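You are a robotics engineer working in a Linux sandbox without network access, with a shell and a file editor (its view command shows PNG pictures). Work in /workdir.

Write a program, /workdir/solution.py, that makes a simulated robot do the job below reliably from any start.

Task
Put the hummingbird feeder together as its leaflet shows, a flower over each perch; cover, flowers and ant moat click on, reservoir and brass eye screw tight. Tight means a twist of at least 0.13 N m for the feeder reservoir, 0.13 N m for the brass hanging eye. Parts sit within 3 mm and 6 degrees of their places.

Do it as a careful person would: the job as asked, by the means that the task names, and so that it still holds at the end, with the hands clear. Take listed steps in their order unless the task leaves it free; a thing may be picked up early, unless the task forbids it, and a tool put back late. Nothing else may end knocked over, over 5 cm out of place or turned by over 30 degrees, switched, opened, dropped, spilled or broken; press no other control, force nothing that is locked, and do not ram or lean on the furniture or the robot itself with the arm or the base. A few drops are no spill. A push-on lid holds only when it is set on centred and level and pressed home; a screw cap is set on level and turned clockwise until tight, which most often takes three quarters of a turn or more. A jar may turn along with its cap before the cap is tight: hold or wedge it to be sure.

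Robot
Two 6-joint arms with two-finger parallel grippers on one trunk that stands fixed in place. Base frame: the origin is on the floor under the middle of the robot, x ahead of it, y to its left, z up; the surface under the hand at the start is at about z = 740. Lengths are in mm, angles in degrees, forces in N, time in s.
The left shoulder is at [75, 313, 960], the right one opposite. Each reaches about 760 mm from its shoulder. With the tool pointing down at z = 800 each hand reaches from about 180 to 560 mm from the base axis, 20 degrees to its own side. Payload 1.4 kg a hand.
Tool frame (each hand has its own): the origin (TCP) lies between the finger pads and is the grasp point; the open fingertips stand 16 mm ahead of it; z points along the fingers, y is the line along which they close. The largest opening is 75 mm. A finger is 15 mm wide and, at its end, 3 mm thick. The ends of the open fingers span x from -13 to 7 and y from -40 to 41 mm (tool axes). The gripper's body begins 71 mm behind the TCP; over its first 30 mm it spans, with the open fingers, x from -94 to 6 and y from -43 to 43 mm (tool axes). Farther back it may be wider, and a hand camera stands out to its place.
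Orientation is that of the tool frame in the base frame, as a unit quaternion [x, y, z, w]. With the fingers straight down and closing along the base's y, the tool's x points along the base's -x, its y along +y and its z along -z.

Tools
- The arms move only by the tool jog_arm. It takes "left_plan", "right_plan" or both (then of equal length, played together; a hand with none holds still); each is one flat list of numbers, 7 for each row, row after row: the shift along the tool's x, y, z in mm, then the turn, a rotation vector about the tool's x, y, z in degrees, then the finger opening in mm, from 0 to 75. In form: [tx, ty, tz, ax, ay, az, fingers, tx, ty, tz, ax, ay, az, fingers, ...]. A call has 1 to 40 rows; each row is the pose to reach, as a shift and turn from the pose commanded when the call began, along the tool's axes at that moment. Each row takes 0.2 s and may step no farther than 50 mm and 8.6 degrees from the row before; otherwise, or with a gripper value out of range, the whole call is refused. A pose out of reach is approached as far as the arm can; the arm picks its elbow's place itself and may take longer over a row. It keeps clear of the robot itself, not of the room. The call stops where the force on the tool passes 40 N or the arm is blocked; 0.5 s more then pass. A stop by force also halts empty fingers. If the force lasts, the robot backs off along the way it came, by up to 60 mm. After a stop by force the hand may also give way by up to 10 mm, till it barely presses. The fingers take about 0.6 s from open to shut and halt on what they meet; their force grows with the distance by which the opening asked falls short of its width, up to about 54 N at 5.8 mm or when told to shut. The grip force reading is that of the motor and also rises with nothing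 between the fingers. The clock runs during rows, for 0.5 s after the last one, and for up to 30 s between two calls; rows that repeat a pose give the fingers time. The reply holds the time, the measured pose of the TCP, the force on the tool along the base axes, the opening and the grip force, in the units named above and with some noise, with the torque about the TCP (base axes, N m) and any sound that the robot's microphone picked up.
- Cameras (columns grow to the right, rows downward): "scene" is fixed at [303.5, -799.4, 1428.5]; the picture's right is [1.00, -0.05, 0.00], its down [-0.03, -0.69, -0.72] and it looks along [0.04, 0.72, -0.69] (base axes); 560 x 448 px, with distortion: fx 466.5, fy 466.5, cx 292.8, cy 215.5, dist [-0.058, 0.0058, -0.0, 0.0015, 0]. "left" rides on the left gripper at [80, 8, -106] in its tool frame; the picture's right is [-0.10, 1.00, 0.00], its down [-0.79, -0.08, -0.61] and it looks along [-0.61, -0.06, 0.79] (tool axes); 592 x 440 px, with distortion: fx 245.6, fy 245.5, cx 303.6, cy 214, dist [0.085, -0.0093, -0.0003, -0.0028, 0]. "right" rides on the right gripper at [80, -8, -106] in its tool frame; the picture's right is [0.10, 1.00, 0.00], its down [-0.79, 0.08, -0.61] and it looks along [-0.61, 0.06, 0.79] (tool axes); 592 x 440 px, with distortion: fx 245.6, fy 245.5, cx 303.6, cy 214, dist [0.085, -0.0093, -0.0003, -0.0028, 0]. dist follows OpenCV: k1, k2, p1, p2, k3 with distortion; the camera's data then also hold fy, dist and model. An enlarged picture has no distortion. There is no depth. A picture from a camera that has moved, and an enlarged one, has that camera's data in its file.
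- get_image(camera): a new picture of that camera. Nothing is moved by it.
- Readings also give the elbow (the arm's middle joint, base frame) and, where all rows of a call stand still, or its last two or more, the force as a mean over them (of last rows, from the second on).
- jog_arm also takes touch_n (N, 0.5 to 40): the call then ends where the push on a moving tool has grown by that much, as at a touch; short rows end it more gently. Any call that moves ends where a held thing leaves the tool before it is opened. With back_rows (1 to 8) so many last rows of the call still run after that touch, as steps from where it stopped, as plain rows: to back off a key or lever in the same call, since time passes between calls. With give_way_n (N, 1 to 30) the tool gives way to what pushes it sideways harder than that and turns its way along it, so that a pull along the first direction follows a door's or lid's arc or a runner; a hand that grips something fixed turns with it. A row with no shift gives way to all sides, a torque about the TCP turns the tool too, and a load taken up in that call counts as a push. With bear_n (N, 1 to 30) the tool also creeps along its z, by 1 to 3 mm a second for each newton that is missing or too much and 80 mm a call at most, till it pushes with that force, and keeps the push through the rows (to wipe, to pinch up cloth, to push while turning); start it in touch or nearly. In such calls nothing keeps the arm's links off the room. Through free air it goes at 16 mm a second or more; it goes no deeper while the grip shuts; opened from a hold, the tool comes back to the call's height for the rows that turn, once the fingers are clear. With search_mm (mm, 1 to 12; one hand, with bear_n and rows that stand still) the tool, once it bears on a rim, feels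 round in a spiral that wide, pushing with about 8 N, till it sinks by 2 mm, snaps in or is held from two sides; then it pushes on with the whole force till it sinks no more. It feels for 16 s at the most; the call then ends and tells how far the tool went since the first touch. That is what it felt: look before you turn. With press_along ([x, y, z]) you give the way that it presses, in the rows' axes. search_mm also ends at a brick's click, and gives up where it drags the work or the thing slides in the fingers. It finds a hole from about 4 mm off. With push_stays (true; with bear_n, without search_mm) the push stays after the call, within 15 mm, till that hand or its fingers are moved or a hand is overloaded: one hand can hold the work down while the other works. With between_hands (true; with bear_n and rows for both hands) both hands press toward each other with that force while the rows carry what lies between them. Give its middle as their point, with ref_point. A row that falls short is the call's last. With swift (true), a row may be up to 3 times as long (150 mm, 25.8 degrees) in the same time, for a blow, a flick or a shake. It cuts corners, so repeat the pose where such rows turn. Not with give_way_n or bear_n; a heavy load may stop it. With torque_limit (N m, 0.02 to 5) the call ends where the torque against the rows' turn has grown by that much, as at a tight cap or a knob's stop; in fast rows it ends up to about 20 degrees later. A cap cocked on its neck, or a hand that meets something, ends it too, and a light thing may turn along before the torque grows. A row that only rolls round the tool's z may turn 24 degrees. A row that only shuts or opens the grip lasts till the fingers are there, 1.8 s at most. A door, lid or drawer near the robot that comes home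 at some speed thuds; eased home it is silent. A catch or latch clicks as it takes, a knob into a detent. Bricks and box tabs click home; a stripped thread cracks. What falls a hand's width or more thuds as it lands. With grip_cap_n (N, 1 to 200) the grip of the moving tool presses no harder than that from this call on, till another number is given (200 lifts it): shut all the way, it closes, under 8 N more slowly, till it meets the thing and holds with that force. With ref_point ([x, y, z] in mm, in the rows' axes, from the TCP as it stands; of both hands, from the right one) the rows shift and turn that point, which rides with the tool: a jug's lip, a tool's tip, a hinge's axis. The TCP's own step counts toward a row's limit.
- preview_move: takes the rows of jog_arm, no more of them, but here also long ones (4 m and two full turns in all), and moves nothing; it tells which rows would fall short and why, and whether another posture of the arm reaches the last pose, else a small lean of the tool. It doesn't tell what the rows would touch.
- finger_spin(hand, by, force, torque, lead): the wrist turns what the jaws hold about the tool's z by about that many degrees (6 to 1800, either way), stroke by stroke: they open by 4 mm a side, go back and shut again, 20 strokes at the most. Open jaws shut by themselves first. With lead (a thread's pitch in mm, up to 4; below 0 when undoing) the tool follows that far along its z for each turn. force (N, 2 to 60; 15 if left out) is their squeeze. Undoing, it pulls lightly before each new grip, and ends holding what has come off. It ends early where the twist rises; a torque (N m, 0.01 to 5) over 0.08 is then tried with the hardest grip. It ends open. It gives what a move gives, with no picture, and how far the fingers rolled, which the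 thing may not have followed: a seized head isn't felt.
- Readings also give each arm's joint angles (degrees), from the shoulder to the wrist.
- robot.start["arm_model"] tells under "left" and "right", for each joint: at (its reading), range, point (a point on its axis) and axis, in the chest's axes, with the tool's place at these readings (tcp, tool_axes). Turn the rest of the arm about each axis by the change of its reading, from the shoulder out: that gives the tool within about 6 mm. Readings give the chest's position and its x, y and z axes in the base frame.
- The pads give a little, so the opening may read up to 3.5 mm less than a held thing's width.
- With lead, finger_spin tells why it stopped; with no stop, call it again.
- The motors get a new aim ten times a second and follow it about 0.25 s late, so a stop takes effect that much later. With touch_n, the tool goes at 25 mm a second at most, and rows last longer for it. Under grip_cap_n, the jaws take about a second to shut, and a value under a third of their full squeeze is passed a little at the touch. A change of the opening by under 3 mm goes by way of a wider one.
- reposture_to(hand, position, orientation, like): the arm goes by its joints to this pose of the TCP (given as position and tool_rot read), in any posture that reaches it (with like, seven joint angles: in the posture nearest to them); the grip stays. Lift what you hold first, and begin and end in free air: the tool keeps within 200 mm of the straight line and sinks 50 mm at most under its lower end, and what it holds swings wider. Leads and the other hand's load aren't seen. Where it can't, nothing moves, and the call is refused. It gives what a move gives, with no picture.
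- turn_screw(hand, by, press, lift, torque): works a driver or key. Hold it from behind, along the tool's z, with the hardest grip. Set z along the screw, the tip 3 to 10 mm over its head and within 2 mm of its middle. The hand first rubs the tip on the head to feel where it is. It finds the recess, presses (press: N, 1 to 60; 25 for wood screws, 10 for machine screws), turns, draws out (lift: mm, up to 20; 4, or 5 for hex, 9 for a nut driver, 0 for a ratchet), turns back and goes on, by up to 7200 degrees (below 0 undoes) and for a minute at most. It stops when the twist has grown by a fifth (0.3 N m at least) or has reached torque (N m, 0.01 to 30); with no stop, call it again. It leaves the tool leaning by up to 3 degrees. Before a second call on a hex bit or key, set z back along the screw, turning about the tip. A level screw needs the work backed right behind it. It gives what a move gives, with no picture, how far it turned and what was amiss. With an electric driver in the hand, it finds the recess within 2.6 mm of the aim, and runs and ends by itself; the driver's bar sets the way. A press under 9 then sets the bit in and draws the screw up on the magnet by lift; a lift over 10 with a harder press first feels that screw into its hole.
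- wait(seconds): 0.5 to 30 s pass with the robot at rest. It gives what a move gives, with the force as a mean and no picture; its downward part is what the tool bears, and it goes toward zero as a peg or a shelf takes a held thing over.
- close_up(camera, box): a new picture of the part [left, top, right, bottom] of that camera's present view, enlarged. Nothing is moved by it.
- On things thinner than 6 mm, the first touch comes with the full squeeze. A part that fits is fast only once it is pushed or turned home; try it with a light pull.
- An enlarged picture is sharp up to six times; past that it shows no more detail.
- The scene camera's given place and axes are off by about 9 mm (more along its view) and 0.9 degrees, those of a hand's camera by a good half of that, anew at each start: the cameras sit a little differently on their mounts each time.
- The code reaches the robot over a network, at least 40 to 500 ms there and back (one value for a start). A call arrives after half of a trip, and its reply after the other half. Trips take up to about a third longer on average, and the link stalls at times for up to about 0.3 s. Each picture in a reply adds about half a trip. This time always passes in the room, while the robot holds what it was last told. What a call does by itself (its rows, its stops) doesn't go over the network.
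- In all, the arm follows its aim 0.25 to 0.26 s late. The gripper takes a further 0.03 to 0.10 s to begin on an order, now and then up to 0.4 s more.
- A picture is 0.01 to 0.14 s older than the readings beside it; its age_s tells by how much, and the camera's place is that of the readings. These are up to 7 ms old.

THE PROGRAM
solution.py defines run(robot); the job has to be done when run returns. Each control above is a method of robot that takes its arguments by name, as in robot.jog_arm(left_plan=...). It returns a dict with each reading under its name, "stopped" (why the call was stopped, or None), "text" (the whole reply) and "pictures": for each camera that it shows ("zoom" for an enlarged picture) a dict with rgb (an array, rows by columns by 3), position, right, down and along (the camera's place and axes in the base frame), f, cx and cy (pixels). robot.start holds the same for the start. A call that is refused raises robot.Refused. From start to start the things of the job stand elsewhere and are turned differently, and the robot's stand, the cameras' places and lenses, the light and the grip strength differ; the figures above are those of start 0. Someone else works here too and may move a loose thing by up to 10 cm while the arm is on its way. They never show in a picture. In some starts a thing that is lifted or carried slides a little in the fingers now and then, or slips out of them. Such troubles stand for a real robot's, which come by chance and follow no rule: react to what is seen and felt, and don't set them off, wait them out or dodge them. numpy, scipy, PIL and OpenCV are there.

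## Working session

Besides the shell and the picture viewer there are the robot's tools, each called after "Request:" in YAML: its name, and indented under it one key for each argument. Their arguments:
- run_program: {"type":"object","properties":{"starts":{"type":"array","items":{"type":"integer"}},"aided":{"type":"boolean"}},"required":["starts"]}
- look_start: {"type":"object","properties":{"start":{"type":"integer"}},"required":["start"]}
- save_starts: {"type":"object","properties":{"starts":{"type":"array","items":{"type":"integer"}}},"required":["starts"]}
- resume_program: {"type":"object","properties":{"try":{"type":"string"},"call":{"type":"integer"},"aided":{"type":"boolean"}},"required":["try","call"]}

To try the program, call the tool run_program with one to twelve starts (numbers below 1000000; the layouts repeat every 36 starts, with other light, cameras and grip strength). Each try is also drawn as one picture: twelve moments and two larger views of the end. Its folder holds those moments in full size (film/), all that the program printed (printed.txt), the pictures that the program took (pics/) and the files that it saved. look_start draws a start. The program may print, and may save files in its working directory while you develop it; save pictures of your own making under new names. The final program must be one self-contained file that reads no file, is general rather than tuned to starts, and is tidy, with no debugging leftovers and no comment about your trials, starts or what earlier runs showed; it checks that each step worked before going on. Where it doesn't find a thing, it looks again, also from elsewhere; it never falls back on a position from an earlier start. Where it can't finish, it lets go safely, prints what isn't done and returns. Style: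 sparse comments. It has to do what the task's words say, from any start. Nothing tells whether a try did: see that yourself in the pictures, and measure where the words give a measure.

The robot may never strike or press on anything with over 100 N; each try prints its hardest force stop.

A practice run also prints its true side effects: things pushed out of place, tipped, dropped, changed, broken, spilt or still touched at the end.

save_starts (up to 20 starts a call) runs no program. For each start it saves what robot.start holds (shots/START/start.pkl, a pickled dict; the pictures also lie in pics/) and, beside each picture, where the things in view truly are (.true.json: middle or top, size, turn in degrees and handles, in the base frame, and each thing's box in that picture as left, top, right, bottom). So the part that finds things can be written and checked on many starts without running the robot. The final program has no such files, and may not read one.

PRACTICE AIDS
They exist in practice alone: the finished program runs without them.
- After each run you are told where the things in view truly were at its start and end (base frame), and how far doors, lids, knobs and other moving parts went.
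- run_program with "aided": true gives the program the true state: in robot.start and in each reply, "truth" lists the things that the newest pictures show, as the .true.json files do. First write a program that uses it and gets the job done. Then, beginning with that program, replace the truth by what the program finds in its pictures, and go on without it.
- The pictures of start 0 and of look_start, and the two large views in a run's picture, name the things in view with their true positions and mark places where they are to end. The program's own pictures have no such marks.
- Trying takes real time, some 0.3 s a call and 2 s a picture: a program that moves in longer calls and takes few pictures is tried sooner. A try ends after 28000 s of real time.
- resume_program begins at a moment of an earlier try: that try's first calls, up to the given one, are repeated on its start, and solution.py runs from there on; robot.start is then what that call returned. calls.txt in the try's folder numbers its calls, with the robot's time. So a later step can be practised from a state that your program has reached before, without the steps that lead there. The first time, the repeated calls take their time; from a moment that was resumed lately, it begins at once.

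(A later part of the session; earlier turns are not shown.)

```bash
cd /workdir; wc -l src/*.py; cat src/l_job.py
```

```text
   102 src/a_geom.py
   121 src/b_mesh.py
   120 src/c_parts.py
   234 src/d_vision.py
    66 src/e_kin.py
   246 src/f_arm.py
   113 src/g_world.py
   285 src/h_find.py
   428 src/i_plan.py
   350 src/j_cell.py
   203 src/k_hands.py
   439 src/l_job.py
  2707 total
# ---------------------------------------------------------------- the job

# How deep a part must sink to have found its hole, the push that it may need for that, and those that take it home.
FITS = {"cover": (4, 0, (5, 10, 16)), "perch": (4, 0, (2, 5, 9)), "flower": (3.5, 8, (12, 18, 25)), "gasket": (0, 0, ()),
        "reservoir": (3, 0, ()), "moat": (3, 0, (6, 12, 18)), "eye": (2, 0, ())}
# A thread's pitch, its whole turn, the push and the twist that tighten it, and the opening between strokes.
Thread = collections.namedtuple("Thread", "pitch turn force twist opening")
THREADS = {"reservoir": Thread(3.4, 735, 14, 0.2, 75), "eye": Thread(1.1, 1065, 14, 0.18, 58)}
# Where a fingertip may press a part home: radius and height.
PRESS_SPOTS = {"cover": (44, 12.5), "moat": (25, 34), "flower": (0, 18), "perch": (0, 13.8)}


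def about(axis, angle, T, pitch=0.0):
    """T screwed about the z of a pose."""
    return axis @ pose(rot_z(angle), (0, 0, pitch * angle / 360)) @ inv(axis) @ T


class Search:
    """The errors with which a part may be seen against its hole, largest along the camera's ray, and their weights."""

    def __init__(self, ray):
        random, n = np.random.default_rng(0), 8000
        self.errors = 0.5 * random.normal(size=(n, 3)) + 1.3 * random.normal(size=(n, 1)) * unit(ray)
        self.errors *= random.choice([1, 1, 1, 2.5], (n, 1))
        self.weights = np.ones(n)

    @property
    def rise(self):
        return np.average(self.errors[:, 2], weights=self.weights)

    def aim(self):
        chance = np.histogram2d(*-self.errors[:, :2].T, 49, [(-6.125, 6.125)] * 2, weights=self.weights)[0]
        return (np.array(divmod(np.argmax(cv2.GaussianBlur(chance, (0, 0), 2.8)), 49)) - 24) / 4

    def missed(self, landed, ledge):
        """Notes where the foot came to rest, from the middle of the hole's rim. Toward a ledge it rests higher."""
        truly = landed + self.errors
        self.weights *= 1 - 0.88 * np.exp(-norm(truly[:, :2], axis=1) ** 4)
        self.weights *= np.exp(-(truly[:, 2] + 0.4 - 4.1 * (truly @ ledge > 2.6)) ** 2 / 1.3) + 0.06


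class Job(Hands):
    """The steps of the leaflet."""

    known, unease, patience = False, 0, 12

    def sight_seat(self, arm, parent, reach):
        """Sights the base and, far above it, the moat as well."""
        self.sight(arm, self.base, reach)
        if parent.kind == "moat":
            view = self.close_up(arm, parent, 10)
            found = max((fit([view], parent.shape, parent.T, wide, (wide, wide, 0.7, 0.5, 0.5, 1)) for wide in (3, 8)),
                        key=lambda found: found.score)
            DEV.fit(view, parent.shape, parent.T, found, "top")  # dev
            if found.score > 0.6:
                parent.put(shifted(parent.T, (found.T - parent.T)[:3, 3] * (1, 1, 0)), parent.parent)
            elif found.shown > 0.4 and found.score < 0.4:
                raise Trouble("the moat is not where it was")

    def land(self, arm, offset):
        """Lowers the load until it stops or is in its hole. Returns where it stopped, or None if it went in."""
        part = arm.load
        deep, force, _ = FITS[part.kind]
        DEV.path = [offset()]  # dev
        stalls = 0
        for _ in range(5):
            before = offset()
            if before[2] > 0:
                arm.dip(before[2] + 1.5, part.foot)
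            else:
                arm.glide(raised(arm.T, min(-deep - 2 - before[2], -2)), 2, rest=1)
            DEV.path.append(offset())  # dev
            stalls = (stalls + 1 + (arm.force[2] > 2.5)) * (offset()[2] > before[2] - 0.7)
            if offset()[2] < 0.5 - deep or stalls > 1:
                break
        landed = np.r_[before[:2], offset()[2]]
        if force and offset()[2] > -deep:
            arm.push(force, apply(inv(arm.T), part.foot))
            DEV.path.append(offset())  # dev
        return landed if deep and offset()[2] > 0.5 - deep else None

    def has_slid(self, arm):
        part, before, foot = arm.load, arm.load.pose, apply(inv(arm.T), arm.load.foot)
        if self.check_hold(arm) and norm(apply(inv(arm.T), part.foot) - foot) > 1.3:
            return True
        part.pose = before
        return False

    def enter(self, arm, parent, seat):
        """Starts the load into its hole. After a miss it lifts a little and lands on the likeliest spot left."""
        part, entry = arm.load, ENTRY[arm.load.kind]
        ledge = -(parent.T @ seat)[:3, 0] * (part.kind == "perch")

        def hand_at(height, aside=(0, 0)):
            return shifted(parent.T @ seat, (*aside, entry + height)) @ inv(part.pose)

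        def tip():
            return apply(inv(arm.T), part.foot)

        def offset():
            return part.foot - apply(hand_at(-search.rise), tip())

        self.travel(arm, above(arm, hand_at(6), 26))
        arm.rest(2)
        if not self.check_hold(arm):
            raise Trouble("the %s is not seen in the fingers" % part.kind)
        self.sight(arm, self.base)
        arm.glide(hand_at(5), 10, rest=1)
        arm.settle(hand_at(4.5), 1.5, tip(), tries=3)
        for attempt in range(11):
            afresh = attempt == 0 or attempt % 3 == 2 and self.has_slid(arm)
            if afresh or not self.track(arm):
                self.sight_seat(arm, parent, 3)
            if afresh:
                search = Search(part.foot - (arm.T @ arm.eye)[:3, 3])
            arm.settle(hand_at(-search.rise, search.aim()), 0.35, tip(), tries=6, rise=0)
            self.base.stay = None
            landed = self.land(arm, offset)
            DEV.say("peck", part.kind, search.aim(), "rise %.1f" % search.rise, *DEV.path, "F", arm.force)  # dev
            if landed is None:
                return
            search.missed(landed - UP * search.rise, ledge)
            rim = max(offset()[2], 0)
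            for _ in range(3):
                if offset()[2] < rim + 1.5:
                    arm.dip(offset()[2] - rim - 3, part.foot)
        arm.failures.append(arm.T)
        raise Trouble("the %s did not find its hole" % part.kind)

    def free_seats(self, kind):
        return [seat for seat in SEATS[kind][1] if all(norm((part.pose - seat)[:2, 3]) > 9 for part in self.fitted(kind))]

    def drive(self, arm, parent, seat):
        """Takes the load from the mouth of its hole to its seat, or onto its thread. Tells whether it got there."""
        part, snaps = arm.load, self.snaps
        left = THREADS[part.kind].pitch * THREADS[part.kind].turn / 360 if part.kind in THREADS else 0
        arm.glide(raised(arm.T, (parent.T @ seat - part.T)[2, 3] + left - 1), 3, rest=1)
        DEV.say("down", gap(parent.T @ seat, part.T), arm.force)  # dev
        if left:
            self.base.put(shifted(self.base.T, (part.T - parent.T @ seat)[:3, 3] * (1, 1, 0)))
            return True
        for force in FITS[part.kind][2]:
            if self.snaps <= snaps and (part.kind != "perch" or (part.T - parent.T @ seat)[2, 3] > 1.2):
                arm.push(force, part.pose[:3, 3])
                DEV.say("push", force, gap(parent.T @ seat, part.T), arm.force, self.snaps - snaps)  # dev
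                arm.push(0, (0, 0, 0), 2)
        if self.snaps > snaps:
            return True
        seen = self.check_hold(arm)
        self.sight_seat(arm, parent, 4)
        miss = gap(parent.T @ seat, part.T)
        DEV.say("home?", seen, miss)  # dev
        return seen and norm(miss[:2]) < 4.5 and miss[2] < 4 and norm(miss[3:5]) < 10

    def fit_part(self, kind):
        """Takes a loose part of a kind, puts it on a free seat and checks that it sits there."""
        if not self.loose(kind):
            raise Trouble("no loose %s is in sight" % kind)
        tries = {part: sum(norm(part.middle - spot) < 25 for spot in self.tried) for part in self.loose(kind)}
        part = min(tries, key=lambda part: norm(part.middle - self.base.middle) + 1000 * tries[part])
        self.tried.append(part.middle)
        self.make_room(part, 35 if tries[part] % 2 else -3)
        parent = next(thing for thing in self.things if thing.kind == SEATS[kind][0])
        seats = [seat @ pose(rot_z(a)) for seat in self.free_seats(kind) for a in range(0, 360, TURN_STEPS[kind])]
        DEV.say("=====", kind)  # dev
        arm, goal = self.fetch(part, raised(parent.T @ np.array(seats), ENTRY[kind] * (kind == "gasket")))
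        seat = min(seats, key=lambda seat: norm(gap(parent.T @ seat, goal)))
        snaps = self.snaps
        for tries_left in (2, 1, 0):
            self.enter(arm, parent, seat)
            if kind == "gasket" or self.snaps > snaps or self.drive(arm, parent, seat) or not tries_left:
                break
            there = arm.T
            arm.glide(above(arm, there, 22), 5, rest=1)
            if self.snaps > snaps:
                arm.glide(there, 5, rest=1)
                break
        arm.load = None
        part.parent, part.hand, part.pose = parent, None, seat
        part.firm = kind in ("perch", "gasket") or kind in PRESS_SPOTS and self.snaps > snaps
        if kind in THREADS:
            return self.tighten(part, arm)
        if kind == "cover":
            self.seat_cover(part, COVER_LEAD)
        self.let_go(arm, {"cover": 20, "moat": 18}.get(kind, 10))
        self.withdraw(arm)
        self.check_fit(arm, part)

    def check_fit(self, arm, part):
        arm.rest(1, 75)
        if part.kind == "cover":
            self.measure_cover(arm)
        else:
            self.sight(arm, self.base)
        if self.shows(self.close_up(arm, part, 10), part) is False:
            arm.failures.append(backed(arm.T, -55))
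            part.put(part.T)
            part.firm = part.examined = False
            with contextlib.suppress(Trouble):
                self.locate(arm, part, 40)
            raise Trouble("the %s is not on its seat" % part.kind)

    def press(self, part):
        """Presses a part with the shut fingertips; tells whether it clicked."""
        radius, height = PRESS_SPOTS[part.kind]
        spots = [pose(rot_z(a)) @ pose(rot_y(lean) @ rot_z(yaw) @ DOWN, (radius, 0, height)) @ pose(p=(0, 0, -16))
                 for a in range(45, 360, 90) for lean in range(0, 41, 10) for yaw in range(0, 360, 30)]
        poses = part.T @ np.array(spots)
        options = [(cost, arm, [backed(T, 6), backed(T, 40)])
                   for arm in self.arms for cost, T in zip(working_strain(arm, poses, 40), poses)]
        arm, (near, far) = easiest(options, 2, self.things, 3)
        spot, snaps, tip = inv(part.T) @ backed(near, -6), self.snaps, (0, 0, 16)
        arm.failures.append(near)
        self.travel(arm, far, 40)
        arm.rest(2, 40)
        self.sight(arm, self.base)
        arm.grip(0)
        arm.glide(backed(part.T @ spot, 6), 12, rest=1)
        arm.settle(backed(part.T @ spot, 6), 1.5, tip, tries=2)
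        arm.glide(backed(part.T @ spot, -2), 2.5, rest=1)
        for force in (6, 12, 20):
            if self.snaps <= snaps:
                arm.push(force, tip)
        DEV.say("pressed", part.kind, gap(part.T @ spot, arm.T), arm.force, self.snaps - snaps)  # dev
        arm.push(0, tip, 2)
        arm.glide(backed(arm.T, 40), 15, rest=1)
        self.base.stay, part.firm, part.pressed = None, True, True
        return self.snaps > snaps

    def secure(self):
        """Presses home whatever was heard to come loose."""
        for part in self.fitted("cover") + self.fitted("moat") + self.fitted("cover") + self.fitted("flower"):
            if self.popped:
                with contextlib.suppress(Stuck):
                    self.press(part)
        self.popped = 0

    def span(self, arm, axis, T):
        """How far an arm can turn clockwise about an axis from a pose."""
        poses = np.array([about(axis, -a, T) for a in range(0, 271, 10)])
        others = [thing for thing in self.things if thing.root is not self.base]
        fair = (arm.angles(poses)[1] > 3) & (np.abs(np.diff(arm.angles(poses[[0, *range(28)]])[0][:, 5])) < 40)
        count = np.argmin(np.r_[fair, False])
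        while count > 1 and room(poses[:count:2], 60, others) < 12:
            count -= 2
        return 10 * (count - 1)

    def turning_hold(self, part, arm):
        """The hold from above that lets a hand, rather this one, turn a threaded part farthest: span, arm and grasp."""
        width, spans = min(grasp.width for grasp in grasps(part.kind)), []
        for leans in ((-10,), (-20, 0), (-30, 10)):
            if max([span for span, _, _ in spans], default=0) < 50:
                spans += [(self.span(hand, part.T, part.T @ grasp.T), hand, grasp) for hand in self.arms
                          for grasp in grasps(part.kind) if grasp.lean in leans and grasp.width == width and not grasp.cost]
        spans = [entry for entry in spans if entry[0] >= 20]
        if not spans:
            raise Stuck("no hand can turn the %s here" % part.kind)
        return max(spans, key=lambda entry: entry[0] + 100 * (entry[1] is arm)
                   - 10 * min(strain(entry[1], (part.T @ entry[2].T)[None])[0], 30))

    def regrip(self, part, arm):
        """Takes a threaded part from above, as far back as the wrist goes. Without an arm at it, one comes first."""
        span, hand, grasp = self.turning_hold(part, arm)
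        opening, there, swung = THREADS[part.kind].opening, part.T @ grasp.T, False
        hand.failures.append(there)
        if hand is arm:
            now = arm.T
            turn = (heading(there[:, 1]) - heading(now[:, 1])) % 360
            for by in (turn, turn - 360):
                way = [between(about(part.T, by * k, now), about(part.T, by * (k - 1), there), k)
                       for k in np.linspace(0, 1, int(abs(by) / 8) + 8)[1:]]
                q, spare = arm.angles(np.array(way))
                if not swung and spare.min() > 2 and np.abs(np.diff(q, axis=0)).max() < 30:
                    swung = arm.follow(way, rest=1)
        if not swung:
            if arm:
                self.withdraw(arm)
            self.travel(hand, way_out(hand, there, opening, self.things), opening)
            hand.rest(3, opening)
            self.sight_seat(hand, part.parent, 4)
            hand.glide(part.T @ grasp.T, 12, rest=1)
        self.sight_seat(hand, part.parent, 3)
        hand.settle(part.T @ grasp.T, 1.0, tries=3)
        hand.grip(0)
        DEV.say("regrip", part.kind, "span", span, "width %.1f of %.1f" % (hand.width, grasp.width), bool(swung))  # dev
        if abs(hand.width + 0.8 - grasp.width) > 4:
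            raise Trouble("the %s is not between the fingers" % part.kind)
        hand.failures.pop()
        return hand

    def stroke(self, arm, part, most, pace, force):
        """Bears down on a threaded part and turns it clockwise; tells how far, and whether the twist stopped it."""
        pitch, twist = THREADS[part.kind].pitch, THREADS[part.kind].twist
        axis, tip = part.T, apply(inv(arm.T), part.T[:3, 3])
        arm.push(force, tip)
        start = arm.T
        angles = np.arange(pace, min(self.span(arm, axis, start), most) + 1, pace)
        stopped = len(angles) and arm.follow([about(axis, -a, start, pitch) for a in angles], rest=1, force=force,
                                             tip=tip, torque_limit=twist)["stopped"]
        turned = (heading(start[:, 1]) - heading(arm.T[:, 1]) + 30) % 360 - 30
        DEV.say("stroke", part.kind, "%.0f of %s" % (turned, angles[-1:]), bool(stopped), arm.force, arm.torque)  # dev
        part.pose = part.pose @ pose(rot_z(-turned))
        part.turned += turned
        self.base.stay = None
        return turned, bool(stopped)

    def straighten_cover(self, arm, eye):
        """By the tight eye in the fingers, eases the cover loose, turns it back and clicks it on again."""
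        start, tip = arm.T, apply(inv(arm.T), eye.T[:3, 3])
        for aside in (2, -2, 4, -4):
            if not self.popped:
                arm.push(14, tip)
                arm.follow([shifted(arm.T, aside * unit(start[:3, 1] * (1, 1, 0)))], rest=2, force=14, tip=tip)
                DEV.say("pry", aside, gap(start, arm.T), arm.force, self.popped)  # dev
        arm.push(0, tip, 2)
        arm.glide(raised(start, 3), 1, rest=1)
        for _ in range(4):
            self.base.stay = None
            turn = self.measure_cover(arm)
            if not self.popped or abs(turn) < 1.2:
                break
            arm.follow([about(eye.T, -a, arm.T) for a in np.linspace(0, turn, int(abs(turn) / 2) + 3)[1:]], rest=2)
        arm.glide(raised(arm.T, start[2, 3] - arm.T[2, 3] - 1), 1.5, rest=1)
        for force in (4, 8):
            if self.popped:
                arm.push(force, tip)
        arm.push(0, tip, 2)
        DEV.say("straightened", self.popped)  # dev

    def tighten(self, part, arm=None):
        """Screws a part home stroke by stroke, until the twist keeps stopping the hand.

        While the thread runs freely the hand is light, so as not to lever the cover off, and it only nudges the eye round.
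        For the rest of the way it bears down, so that the table keeps the base from turning.
        """
        arm, thread, stops = arm or self.regrip(part, None), THREADS[part.kind], 0
        for _ in range(24):
            free = thread.turn - 60 - part.turned
            loosely = free > 15 and part.turned > 60 and arm.width < 10
            if loosely:
                arm.grip(arm.width + 5)
            if free < 15 or self.stroke(arm, part, free, 7, 0 if loosely else 2)[1] and not loosely:
                force, stopped = thread.force + np.clip(-free / 30 - 5, 0, 10), True
                while stopped and not part.firm:
                    turned, stopped = self.stroke(arm, part, 130, 3 if stops == 0 else 2, force)
                    stops = stopped * (1 + stops * (turned < 12))
                    part.firm = stops >= (2 if part.turned > thread.turn - 25 else 5)
            arm.push(0, (0, 0, 0), 2)
            held = part.T
            self.sight(arm, self.base, 8)
            part.put(pose(held[:3, :3], part.T[:3, 3]), part.parent)
            if part.firm and part.kind == "eye" and abs(self.measure_cover(arm)) > 2.2:
                self.straighten_cover(arm, part)
            arm.grip(thread.opening)
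            DEV.say("turned %.0f" % part.turned, part.firm)  # dev
            if part.firm or self.popped:
                return self.withdraw(arm)
            arm = self.regrip(part, arm)
        raise Trouble("the %s does not come tight" % part.kind)

    def undone(self):
        """The kinds of parts that are not all firmly in place, in the leaflet's order."""
        return [kind for kind in ORDER if sum(part.firm for part in self.fitted(kind)) < COUNTS[kind]]

    def arrange(self, kind):
        """Moves the feeder if the next parts are better fitted with it elsewhere."""
        early, late = self.loose("cover", "perch", "flower"), self.loose("gasket", "reservoir", "moat", "eye")
        seats, unease, self.unease = self.free_seats("perch"), self.unease, 0
        if kind not in ("cover", "perch", "flower"):
            if unease > 1 or not self.fitted("reservoir"):
                self.move_base(15, lambda poses: screwing_costs(self.arms, poses, late), unease * bool(self.fitted("reservoir")))
        elif unease or kind != "flower":
            self.move_base(90 if len(seats) in (0, 4) else 360, lambda poses: trimming_costs(self.arms, poses, early, seats)
                           + np.minimum(screwing_costs(self.arms, poses, late), DETOUR + 4), unease)

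    def step(self):
        """Does the next thing that is to be done."""
        if self.popped:
            return self.secure()
        kind = self.undone()[0]
        self.arrange(kind)
        for part in self.fitted(kind):
            if not part.firm:
                return self.tighten(part) if kind in THREADS else self.press(part)
        self.fit_part(kind)

    def clear_hands(self):
        """Sets down what is held, opens the fingers and takes the arm away."""
        arm = self.working
        if arm is not None:
            if arm.load is not None:
                with contextlib.suppress(Blocked):
                    arm.push(0, (0, 0, 0), 2)
                    arm.glide(above(arm, arm.T, 30), 10)
                self.set_aside(arm)
            else:
                if arm.opening < 2:
                    self.let_go(arm, 18)
                with contextlib.suppress(Blocked):
                    self.withdraw(arm)
            self.park(arm)

    def inspect(self):
        """Looks the finished feeder over from two sides."""
        turns = []
        for side in (-75, 75):
            arm = self.visit(self.arms, apply(self.base.T, (0, 0, 60)), 330, side)
            self.audit(arm)
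            turns.append(self.measure_cover(arm))
        DEV.say("final cover", turns)  # dev
        if abs(np.mean(turns)) > 3.3 and not self.undone():
            self.fitted("eye")[0].firm = False
            raise Trouble("the flowers are not over the perches")

    def assemble(self):
        troubles = 0
        while troubles < self.patience:
            try:
                if not self.known:
                    self.clear_hands()
                    self.survey()
                    self.known = True
                while self.popped or self.undone():
                    self.step()
                    DEV.save(self)  # dev
                self.inspect()
                if not self.undone():
                    break
            except Trouble as trouble:
                print("Starting over from a new look:", trouble)
                DEV.trouble(self, trouble)  # dev
                troubles, self.known, self.unease = troubles + 1, False, 12 if isinstance(trouble, Stuck) else 0.1
        with contextlib.suppress(Trouble):
            self.clear_hands()
        print("Not done: " + ", ".join(self.undone()) if self.undone() else "The feeder is assembled.")


def run(robot):
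    Job(robot).assemble()
```

```bash
cd /workdir; cat src/j_cell.py src/k_hands.py
```

```text
# ---------------------------------------------------------------- looking

# The places of the tool from which an arm surveys its half of the table: x, y and lean.
SURVEY = ((400, 300, 5), (260, 440, 0), (500, 440, 20), (500, 170, 20), (260, 150, 0))


class Cell:
    """The robot and what it knows of the things on the table."""

    def __init__(self, robot):
        self.robot = robot
        self.arms = [Arm(self.call, hand, robot.start) for hand in HANDS]
        self.base, self.table = Thing("base", pose(p=(0, 0, -TABLE))), None
        self.things = [Thing("robot", pose(p=(0, 0, TABLE))), self.base]
        self.stays, self.blanks, self.tried, self.working = [], [], [], None
        self.snaps = self.popped = self.surveys = 0

    def loose(self, *kinds):
        return [thing for thing in self.things if thing.kind in kinds and thing.parent is None]

    def fitted(self, *kinds):
        return [thing for thing in self.things if thing.kind in kinds and thing.parent is not None]

    def call(self, name, **arguments):
        try:
            reply = getattr(self.robot, name)(**arguments)
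        except self.robot.Refused as refusal:
            raise Refusal("%s was refused: %s" % (name, refusal))
        DEV.log(name, arguments, reply)  # dev
        for sound in re.findall("snap|pop", str(reply.get("heard"))):
            change = 1 if sound == "snap" else -1
            self.snaps, self.popped = self.snaps + change, max(self.popped - change, 0)
        for arm in self.arms if "left_position" in reply else ():
            arm.read(reply)
            if arm.load is not None and arm.width < min(arm.held_width - 2.5, 0.7 * arm.held_width):
                part, arm.load, arm.lost = arm.load, None, True
                part.put(raised(part.T, TABLE - part.T[2, 3]))
                raise Trouble("the %s slipped out of the fingers" % part.kind)
        return reply

    def travel(self, arm, T, opening=75):
        """Takes an arm to a pose through free air, once the other is out of the way; empty fingers are to open this wide."""
        if self.working not in (None, arm):
            self.park(self.working)
        self.working = arm
        goal, spare = arm.angles(T)
        if spare < 1.5:
            arm.failures.append(T)
            raise Blocked("out of the %s arm's reach" % arm.hand)
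        if opening < arm.opening - 3:
            arm.grip(opening)
        elif arm.load is None and room([T], arm.opening, self.things) < min(room([T], opening, self.things), 14) - 2:
            self.travel(arm, above(arm, T, 70), arm.opening)
            arm.grip(opening)
        for q in route(arm, goal, self.things):
            arm.jump(q)

    def park(self, arm):
        options = [(k, arm, [pose(DOWN, (x, y * arm.side, 990))]) for k, (x, y) in enumerate(((280, 480), (190, 560)))]
        self.travel(arm, easiest(options, 75, self.things, 25)[1][0])
        self.working = None

    def visit(self, arms, point, distance, turn=0.0):
        """Brings a camera to rest at a distance from a point."""
        arm, T = viewpoint(arms, point, distance, self.things, turn)
        self.travel(arm, T)
        arm.rest(3, 75)
        return arm

    def close_up(self, arm, thing, spare):
        """An enlarged picture of a part, with the other parts nearby noted as hiding it."""
        view = arm.close_up(apply(thing.T, thing.shape.shell), spare)
        self.screen(view, thing)
        return view

    def others(self, thing):
        """All things but this one; the base and its cover count as one."""
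        return [other for other in self.things if other is not thing
                and not ({thing.kind, other.kind} == {"base", "cover"} and thing.root is other.root)]

    def screen(self, view, thing):
        for other in self.others(thing):
            if other.shape and norm(other.middle - thing.middle) < 230:
                view.hide(other.shape, other.T, 1.5)

    def sight(self, arm, thing, reach=4.0):
        """Corrects the place of a part that is about where it is believed to be; otherwise looks around for it."""
        view = self.close_up(arm, thing, 8 + reach)
        found = fit([view], thing.shape, first_guess(view, thing.shape, thing.T), reach, (8, 8, 3, 1.5, 1.5, 8))
        DEV.fit(view, thing.shape, thing.T, found, thing.kind)  # dev
        if found.score > (0.68 if thing is self.base else 0.6):
            self.note(view, thing, found)
        elif thing is not self.base or found.shown > 0.05 or not self.fitted("moat"):
            try:
                return self.locate(arm, thing, 45)
            except Trouble:
                if thing is not self.base or found.shown > 0.35 or found.score < 0.25:
                    raise
        return view

    def track(self, arm):
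        """Follows the base if it has slid a little since it was last seen. Tells whether it could."""
        base = self.base
        view = self.close_up(arm, base, 11)
        seen = base.T @ base.bias
        found = fit([view], base.shape, seen, 3, (4, 4, 0.02, 0.02, 0.02, 4))
        DEV.fit(view, base.shape, seen, found, "track")  # dev
        if found.score > 0.62:
            base.put(found.T @ inv(base.bias))
        return found.score > 0.62

    def base_fits(self, view, spare):
        """Fits of the base by the colours of all that is on it, with their worth."""
        base = self.base
        members = [(part.shape, inv(base.T) @ part.T) for part in [base] + self.fitted("perch", "flower", "moat")]
        T = best_cover(view, members, base.T, spare)
        fits = [fit([view], base.shape, T, reach, (12, 12, 18, 5, 5, 10), 9) for reach in (3, 10)]
        DEV.say("  guess base", gap(base.T, T), [round(found.score, 2) for found in fits])  # dev
        return [(found.score * min(1, found.shown / 0.25) + 0.45, found) for found in fits]

    def part_fits(self, view, thing, spare):
        """Fits of a part to its edges nearby and to the patches of its colour, with their worth."""
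        shape, valid = thing.shape, unhidden(view, self.things)
        rivals = [other for other in self.loose(*SHAPES) if alike(other, thing)]
        patches = blobs(view, shape.colour, unhidden(view, self.things, shape.colour))
        valid = np.any([valid] + patches, 0)

        def is_own(T):
            return min(rivals, key=lambda other: norm(other.middle - apply(T, shape.middle))) is thing

        guesses, results = [], []
        for blob in patches:
            matches = match_blob(view, blob, valid, shape, rests_at(view, blob, thing.kind, self.things))
            by_rest = {round(T[2, 3]): (overlap, T) for overlap, T in matches[::-1] if overlap > 0.3}
            guesses += [(overlap, T) for overlap, T in by_rest.values() if is_own(T)]
        starts = [(T, 3 + shape.radius / 9) for _, T in sorted(guesses, key=lambda guess: -guess[0])[:5]]
        for T, reach in starts + [(best_edges(view, shape, thing.T, min(spare, 30)), 2.5)]:
            tilt = 8 if shape.radius < 35 else 4
            found = fit([view], shape, T, reach, (12, 12, 2 + shape.radius / 8, tilt, tilt, 10), 9)
            drawn = (view.silhouette(shape, found.T) > 0) & valid
            overlap = max([(drawn & blob).sum() / (drawn | blob).sum() for blob in patches] + [0.5 * (shape.colour == "clear")])
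            low = lowest(shape, found.T)
            afloat = max(-low if self.is_propped(thing, found.T) else abs(low), 4) - 4
            DEV.say("  guess", "z %.1f -> score %.2f overlap %.2f low %.1f" % (T[2, 3] - TABLE, found.score, overlap, low))  # dev
            if is_own(found.T):
                results.append((found.score * min(1, found.shown / 0.3) + overlap - afloat / 20, found))
        return results

    def is_propped(self, thing, T):
        """Whether a part at this pose may rest on something other than the table."""
        points = apply(T, thing.shape.shell)
        return any(other.distance(points).min() < 5 for other in self.others(thing) if other.kind != "robot")

    def locate(self, arm, thing, spare):
        """Finds anew how a loose part lies, within spare of where it is believed to be."""
        view = self.close_up(arm, thing, spare)
        results = self.base_fits(view, spare) if thing is self.base else self.part_fits(view, thing, spare)
        worth, found = max(results, key=lambda result: result[0], default=(0, Fit(thing.T)))
        DEV.fit(view, thing.shape, thing.T, found, "locate " + thing.kind)  # dev
        if worth < 1.05:
            raise Trouble("the %s is not where it was" % thing.kind)
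        if thing.kind == "cover":
            found.T = turned_to_holes(view, found.T)
        found.T = nearest_turn(thing.kind, found.T, thing.T)
        thing.stay = thing.stay if self.table is None else None
        self.note(view, thing, found)
        return view

    def note(self, view, thing, found):
        """Takes a fit as a part's place and, if it stands level, learns the arm's errors from it."""
        level = thing.kind != "perch" and found.T[2, 2] > 0.975
        if level and thing.kind in ("base", "cover", "moat") and found.score > 0.75 and found.shown > 0.4:
            if thing.stay is None:
                thing.stay = Stay(thing.kind, found.T)
                self.stays = self.stays[:1] + self.stays[1:][-14:] + [thing.stay]
            thing.stay.add(view, found)
            calibrate(self.arms, self.stays, 3 if self.table is None else 1)
            before, view.T = view.T, view.arm.camera(view.bent)
            found.T = view.T @ inv(before) @ found.T
        rest = levelled(found.T) if level else found.T
        low = lowest(thing.shape, rest)
        on_table = thing is self.base or abs(low) < 4 and not (low > 0 and self.is_propped(thing, rest))
        thing.put(found.blend(raised(rest, -low), (99, 99, 0.6 if on_table else 99, *[0.25 if level else 9] * 2, 99)))
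        thing.examined, thing.bias = True, inv(thing.T) @ found.T

    def examine(self, thing):
        """Goes to look at a loose part and at those right beside it."""
        for _ in range(3):
            expected, turn = thing.middle, (0, -50, 50)[(self.surveys - 1 + thing.looks) % 3]
            self.blanks.append(Thing(thing.kind, thing.T))
            arm = self.visit(self.arms, expected, 150 + 1.2 * thing.shape.radius, turn)
            self.locate(arm, thing, 40)
            self.blanks.pop()
            if norm(thing.middle - expected) < 25:
                break
        for other in self.loose(*SHAPES):
            if not other.examined and thing.distance(other.middle) < other.shape.radius + 30:
                with contextlib.suppress(Trouble):
                    self.locate(arm, other, 25)
        return arm

    def tour(self):
        """Pictures of the whole table; each tour takes them from other places than the last."""
        views, aside = [], (0, 1, -1)[self.surveys % 3]
        self.surveys += 1
        for arm in sorted(self.arms, key=lambda arm: arm is not self.working):
            for x, y, lean in SURVEY:
                T = pose(rot_y(-lean) @ rot_z(25 * aside) @ DOWN, (x, y * arm.side - 35 * aside, 980))
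                if room([T], 75, self.things) > 20 and arm.angles(T)[1] > 2:
                    with contextlib.suppress(Blocked):
                        self.travel(arm, T)
                        arm.rest(2, 75)
                        if arm.mount is arm.given_mount:
                            find_mount(arm)
                        views.append(arm.picture())
        return views

    def find_base(self, views):
        base, guesses = self.base, [(1, self.base.T)] * (self.table is not None)
        for view in views:
            valid = unhidden(view, self.loose("leaflet"))
            for blob in blobs(view, "red", valid):
                for overlap, T in match_blob(view, blob, valid, base.shape, resting_poses("base"))[:1]:
                    if overlap > (0.3 if self.fitted("cover") else 0.45):
                        found = fit([view], base.shape, T, 14, (25, 25, 25, 6, 6, 10))
                        guesses.append((overlap * found.score ** 2 * found.shown ** 0.5, T))
        DEV.say("base guesses", [(round(w, 2), T[:2, 3].round()) for w, T in sorted(guesses, key=lambda g: -g[0])])  # dev
        for _, T in sorted(guesses, key=lambda guess: -guess[0])[:4]:
            base.put(nearest_turn("base", T, base.T))
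            base.stay = None
            with contextlib.suppress(Trouble):
                arm = self.visit(self.arms, base.middle, 300)
                self.locate(arm, base, 50)
                return arm
        raise Trouble("the base is not to be seen")

    def tune(self):
        """Learns the errors of both arms by looking at the base from several sides. A last look shows that it stood still."""
        base, arms = self.base, sorted(self.arms, key=lambda arm: arm is not self.working)
        for arm in arms:
            for distance, turn in ((240, 80), (240, -80), (320, 20), (210, 0)):
                with contextlib.suppress(Trouble):
                    self.locate(self.visit([arm], base.middle, distance, turn), base, 40)
            DEV.say("errors", arm.hand, arm.errors)  # dev
        self.locate(self.visit(arms[:1], base.middle, 270, -35), base, 40)
        if any(norm((arm.camera(bent) @ seen - base.T)[:2, 3]) > 10
               for stay in self.stays for arm, bent, seen, _ in stay.sightings):
            raise Trouble("the base has been moved")

    def find_loose(self, views, kinds, table, earlier):
        """Replaces the loose parts of these kinds, and the furniture, by what the views show or was seen earlier."""
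        self.things = [thing for thing in self.things if thing.kind == "robot" or thing.root is self.base] + table.things
        found = detect(views, kinds, self.things, table)
        for old in earlier:
            same = [entry for entry in found if alike(entry[1], old) and norm(entry[1].middle - old.middle) < 22]
            found = [entry for entry in found if entry not in same]
            found.append((0.06 + sum(weight for weight, _ in same), Thing(old.kind, old.T)))
        for kind in kinds:
            ranked = [(weight * 0.3 ** sum(blank.kind == kind and norm(blank.middle - thing.middle) < 25
                                           for blank in self.blanks), thing) for weight, thing in found if thing.kind == kind]
            ranked.sort(key=lambda entry: -entry[0])
            DEV.say("found", kind, [(round(w, 2), t.middle.round()) for w, t in ranked[:COUNTS[kind] + 1]])  # dev
            self.things += [thing for _, thing in ranked[:COUNTS[kind] - len(self.fitted(kind))]]

    def survey(self):
        """Finds everything anew."""
        if self.surveys == 0:
            for arm in self.arms:
                arm.balance = colour_balance(arm.lens)
                self.park(arm)
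        if self.table is None:
            self.stays = []
            for arm in self.arms:
                arm.errors = np.zeros(18)
        views, earlier = self.tour(), [part for part in self.loose(*ORDER) if part.examined]
        self.find_loose(views, ["reservoir"], Table(views), earlier)
        arm = self.find_base(views)
        if self.table is None:
            self.tune()
        else:
            self.audit(arm)
        for view in views:
            view.T = view.arm.camera(view.bent)
        self.table = Table(views)
        self.find_loose(views, [kind for kind in ORDER if len(self.fitted(kind)) < COUNTS[kind]], self.table, earlier)
        DEV.survey(self)  # dev

    def shows(self, view, part):
        """Whether a part is seen at its place; None if that is hidden or unclear. A perch askew is noted for pressing."""
        view.unhide()
        self.screen(view, part)
        shown, share = presence(view, part.shape, part.T, view.open)
        if part.kind == "reservoir" or part.kind == "perch" and share > 0.2:
            found = fit([view], part.shape, first_guess(view, part.shape, part.T), 3, (3, 3, 3, 3, 3, 3))
            DEV.fit(view, part.shape, part.T, found, "seated " + part.kind)  # dev
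            shown, share = found.shown / 2, found.score - 0.12
            if part.kind == "perch" and found.shown > 0.3 and (found.score < 0.85 or gap(part.T, found.T)[2] > 4.2):
                part.firm = part.pressed
        DEV.say("  shows", part.kind, "%.2f %.2f" % (shown, share))  # dev
        return None if shown < 0.15 or 0.35 < share < 0.5 else bool(share > 0.4)

    def audit(self, arm):
        """Looks which seats of the feeder are taken, and corrects what is believed. Firm parts get a second chance."""
        self.sight(arm, self.base, 8)
        view = arm.close_up(apply(self.base.T, np.vstack([circle(110, 20), circle(30, 225)])))
        for kind in ORDER[1:]:
            for parent, seat in itertools.product([self.base] if kind == "perch" else self.fitted(SEATS[kind][0]),
                                                  SEATS[kind][1]):
                known = [part for part in self.fitted(kind) if norm((part.pose - seat)[:2, 3]) < 9]
                part = known[0] if known else Thing(kind, seat)
                part.parent = parent
                covered_up = any(other.parent is part for other in self.things) or kind == "gasket" and self.fitted("reservoir")
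                seen = None if covered_up else self.shows(view, part)
                if seen and not known:
                    part.firm = kind == "gasket"
                    self.things.append(part)
                part.misses = 0 if seen else part.misses + (seen is False)
                if known and part.misses > part.firm:
                    self.things.remove(part)

    def turn_of(self, view, parts):
        """How far a ring of parts on the feeder is turned from where it is believed to be."""
        T, ring = self.base.T, joined([(part.shape, inv(self.base.T) @ part.T) for part in parts])
        found = fit([view], ring, best_cover(view, [(ring, np.eye(4))], T, 5), 2, (3, 3, 1, 0.5, 0.5, 4))
        DEV.fit(view, ring, T, found, "ring " + parts[0].kind)  # dev
        return gap(T, found.T)[5]

    def measure_cover(self, arm):
        """Finds how far the cover is turned on the base, by its flowers and the perches or else by its holes."""
        cover, flowers = self.fitted("cover")[0], self.fitted("flower")
        view = self.sight(arm, self.base)
        view.unhide()
        if flowers:
            view = arm.close_up(apply(self.base.T, circle(110, 20)))
            for part in self.fitted("reservoir", "moat"):
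                view.hide(part.shape, part.T, 1.5)
            turn = self.turn_of(view, flowers)
            view.hide(cover.shape, cover.T, 1.0)
            turn -= self.turn_of(view, self.fitted("perch"))
        else:
            found = fit([view], cover.shape, turned_to_holes(view, cover.T), 1.5, (0.3, 0.3, 0.3, 0.2, 0.2, 2))
            DEV.fit(view, cover.shape, cover.T, found, "holes")  # dev
            turn = gap(cover.T, found.T)[5]
        self.seat_cover(cover, wrap(heading(cover.pose[:, 0]) + turn, 90))
        DEV.say("cover turn %.1f" % heading(cover.pose[:, 0]))  # dev
        return heading(cover.pose[:, 0])

    def seat_cover(self, cover, turn):
        cover.parent, cover.hand, cover.pose = self.base, None, pose(rot_z(turn), SEATS["cover"][1][0][:3, 3])
        self.base.shape = joined([(SHAPES["base"], np.eye(4)), (cover.shape, cover.pose)])
# ---------------------------------------------------------------- handling

# By how much a part may turn about its own axis as the fingers close on it.
TWISTS = {"base": (8, 16, 28), "flower": (10, 25), "perch": (15, 30, 60)}


class Hands(Cell):
    """Taking, carrying and setting down."""

    def check_hold(self, arm, proper=None):
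        """Finds how the load sits in the fingers, also if it has slid, swung or turned into a proper grasp."""
        part = arm.load
        view = self.close_up(arm, part, 14)
        view.T = arm.eye

        def best_of(starts, reach):
            return max((fit([view], part.shape, first_guess(view, part.shape, T), reach, (2, 1, 1.5, 2, 4, 2)) for T in starts),
                       key=lambda found: found.score)

        best = best_of([between(part.pose, inv(proper.T), k) for k in (0, 0.5, 1)] if proper else [part.pose], 3)
        if best.score < 0.68:
            down = unit(-arm.T[2, :3] * (1, 0, 1))
            starts = [shifted(part.pose, by * down) for by in (-9, -4.5, 4.5, 9, 13.5, 18)]
            starts += [shifted(part.pose, by * np.cross(down, (0, 1, 0))) for by in (-5, 5)]
            starts += [pose(rot_y(turn)) @ part.pose for turn in (-36, -24, -12, 12, 24, 36)]
            starts += [part.pose @ pose(rot_z(side * turn)) for turn in TWISTS.get(part.kind, ()) for side in (-1, 1)]
            other = best_of(starts, 4)
            DEV.say("  hold %.2f, other %.2f" % (best.score, other.score), gap(part.pose, other.T))  # dev
            best = other if other.score > max(best.score + 0.15, 0.62) else best
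        if part.kind == "cover":
            best.T = turned_to_holes(view, best.T)
        DEV.fit(view, part.shape, part.pose, best, "held " + part.kind)  # dev
        if best.score > 0.52:
            part.pose = best.T
        return best.score > 0.52 or part is self.base and best.shown < 0.1

    def take(self, part, plan):
        """From just behind a grasp, closes on a part and lifts it."""
        arm, grasp = plan.arm, plan.grasp
        stand_off = np.clip(22 - apply(inv(grasp.T), part.shape.shell)[:, 2].min(), 12, 45)
        at = part.T @ grasp.T
        arm.failures.append(at)
        arm.glide(backed(at, stand_off), rest=1)
        arm.settle(backed(at, stand_off), 2.0, tries=2)
        self.sight(arm, part)
        if norm(gap(at, part.T @ grasp.T)) > 8:
            self.withdraw(arm)
            return False
        at = part.T @ grasp.T
        arm.glide(at, 8)
        if arm.settle(at, 1.2, tries=4, rise=1.0) > 4.5:
            DEV.say("did not arrive", gap(arm.T, at))  # dev
            part.examined = False
            self.withdraw(arm)
            return False
        DEV.say("at grasp", gap(arm.T, at))  # dev
        DEV.fit(self.close_up(arm, part, 14), part.shape, part.T, Fit(part.T), "at", True)  # dev
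        arm.grip(0)
        DEV.say("gripped %.1f of %.1f" % (arm.width, grasp.width))  # dev
        part.examined, part.stay = False, None
        if abs(arm.width + 0.8 - grasp.width) > (5 if grasp.proper else 3.5) or arm.width < 1.5:
            arm.grip(plan.opening)
            self.withdraw(arm)
            return False
        part.sources.append(part.T)
        part.put(part.T, hand=arm)
        part.pose[1, 3] -= apply(part.pose, grasp.T[:3, 3])[1]
        arm.load, arm.held_width = part, arm.width
        arm.glide(above(arm, arm.T, 45), 15, rest=1)
        if self.check_hold(arm, grasp.proper):
            arm.failures.pop()
            return True
        arm.glide(raised(at, 4), 8, rest=1)
        self.let_go(arm, 14)
        self.withdraw(arm)
        return False

    def withdraw(self, arm):
        arm.glide(way_out(arm, arm.T, max(arm.width, 0), self.things), 15, rest=1)

    def let_go(self, arm, extra=10):
        """Opens the fingers, with no push left in the arm."""
        part = arm.load
        arm.push(0, (0, 0, 0), 2)
        if part is not None:
            part.put(part.T)
        arm.load = None
        arm.grip(arm.width + extra)

    def set_down(self, arm, goal):
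        part = arm.load
        self.travel(arm, above(arm, goal @ inv(part.pose), 35))
        arm.rest(2)
        self.check_hold(arm)
        there = goal @ inv(part.pose)
        arm.glide(raised(there, 6), 10, rest=1)
        arm.settle(raised(there, 6), 2.0, tries=2)
        arm.glide(raised(arm.T, there[2, 3] - arm.T[2, 3] - 2), 2.5, rest=1)
        DEV.say("set down", part.kind, goal[:2, 3].round(), gap(goal, part.T), arm.force)  # dev
        self.let_go(arm, 14)
        part.examined, part.stay = False, None
        self.withdraw(arm)

    def stops(self, part, every_rest=False, taboo=()):
        taboo = list(taboo) + [self.base.T] * (part is not self.base)
        return stopovers(part, free_spots(self.table, part, self.things, taboo), every_rest)

    def plan(self, part, goals):
        """The next move that brings a part toward one of its goals, and the stops if it ends at one."""
        @functools.lru_cache(None)
        def priced_stops(every_rest):
            stops, falls = self.stops(part, every_rest)
            costs = remaining_costs(self.arms, part, stops, falls, goals, self.things) + 4 * (falls < np.arange(len(falls)))
            return stops, costs + sum(6 * nearness(stops[falls], T) for T in part.sources + [part.T])

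        best, via = choose(self.arms, part, grasps_of(part, self.things), goals, self.things), None
        for enough, every_rest, askew in ((DETOUR + 2, False, False), (1e9, True, False), (3 * DETOUR, False, True),
                                          (1e9, True, True)):
            limit = best.cost if best else np.inf
            if limit > enough:
                stops, costs = priced_stops(every_rest)
                options = skewed_grasps(self.arms, part, self.things) if askew else grasps_of(part, self.things)
                detour = options and choose(self.arms, part, options, stops, self.things, costs, limit)
                if detour:
                    best, via = detour, (stops, 2 * costs)
        if best is None:
            raise Stuck("no way was found to take the %s" % part.kind)
        DEV.plan(part, best, via)  # dev
        return best, via

    def fetch(self, part, goals):
        """Takes a part, by way of the table if need be. Returns the arm and the goal that it is held for."""
        for _ in range(7):
            if not part.examined:
                self.examine(part)
            plan, via = self.plan(part, goals)
            arm, planned = plan.arm, part.T
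            try:
                self.travel(arm, backed(planned @ plan.grasp.T, 55), plan.opening)
            except Blocked:
                arm.failures.append(backed(planned @ plan.grasp.T, 40))
                continue
            arm.rest(3, plan.opening)
            self.sight(arm, part)
            change = gap(planned @ plan.grasp.T, part.T @ plan.grasp.T)
            if norm(change[:3]) > 12 or norm(change[3:]) > 15 or strain(arm, (part.T @ plan.grasp.T)[None]) == np.inf:
                continue
            if self.take(part, plan):
                goal = None if via else best_goal(arm, goals, self.things, need=0.8 if part.kind == "perch" else -0.5)
                if goal is not None:
                    return arm, goal
                self.set_aside(arm, via)
            else:
                part.looks += 1
        raise Trouble("the %s could not be taken" % part.kind)

    def set_aside(self, arm, via=None):
        """Sets the load down on the table, at one of the stops given if it can."""
        part = arm.load
        goal = None
        for drop in (0, 4) * bool(via):
            goal = best_goal(arm, raised(via[0], drop), self.things, via[1]) if goal is None else goal
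        for drop, every_rest in itertools.product((0, 4, 9), (False, True)):
            if goal is None:
                stops = raised(self.stops(part, every_rest)[0], drop)
                goal = best_goal(arm, stops, self.things, norm(stops[:, :3, 3] - part.middle, axis=1) / 150)
        self.set_down(arm, raised(part.sources[-1], 4) if goal is None else goal)

    def make_room(self, part, spare):
        """Sets aside the part that lies nearest to another, if that is within spare. The tall reservoir needs more room."""
        shell = apply(part.T, part.shape.shell)
        gaps = {other: other.distance(shell).min() - 14 * (other.kind == "reservoir")
                for other in self.loose(*ORDER) if other is not part}
        if min(gaps.values(), default=spare) < spare:
            other = min(gaps, key=gaps.get)
            DEV.say("make room", other.kind, gaps[other])  # dev
            self.set_down(*self.fetch(other, self.stops(other, taboo=[part.T])[0]))

    def move_base(self, period, cost_of, unease=0.0):
        """Brings the base to the place that costs least, clearing that first.

        Its turn there matters up to a period. To stay costs unease more.
        """
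        base = self.base
        if cost_of(base.T[None])[0] + unease < DETOUR + 2:
            return
        places = work_places(self.table, base, self.things, range(0, period, max(15, period // 12)))
        costs = cost_of(np.array([T for T, _, _ in places])) + [crowding for _, crowding, _ in places]
        costs[0] += unease
        for k in np.argsort(costs)[:25]:
            T, _, blocking = places[k]
            if k == 0 or costs[k] == np.inf:
                break
            goals = np.array([T @ pose(rot_z(a)) for a in range(0, 360, period)])
            staying = [thing for thing in self.things if thing not in blocking]
            if choose(self.arms, base, grasps_of(base, staying), goals, staying, 0.0):
                DEV.say("move base", T[:2, 3], "%.1f for %.1f" % (costs[k], costs[0]), [b.kind for b in blocking])  # dev
                for part in blocking:
                    self.set_down(*self.fetch(part, self.stops(part, taboo=[T])[0]))
                self.set_down(*self.fetch(base, goals))
                self.examine(base)
                return
        DEV.say("base stays %.1f" % costs[0])  # dev
```

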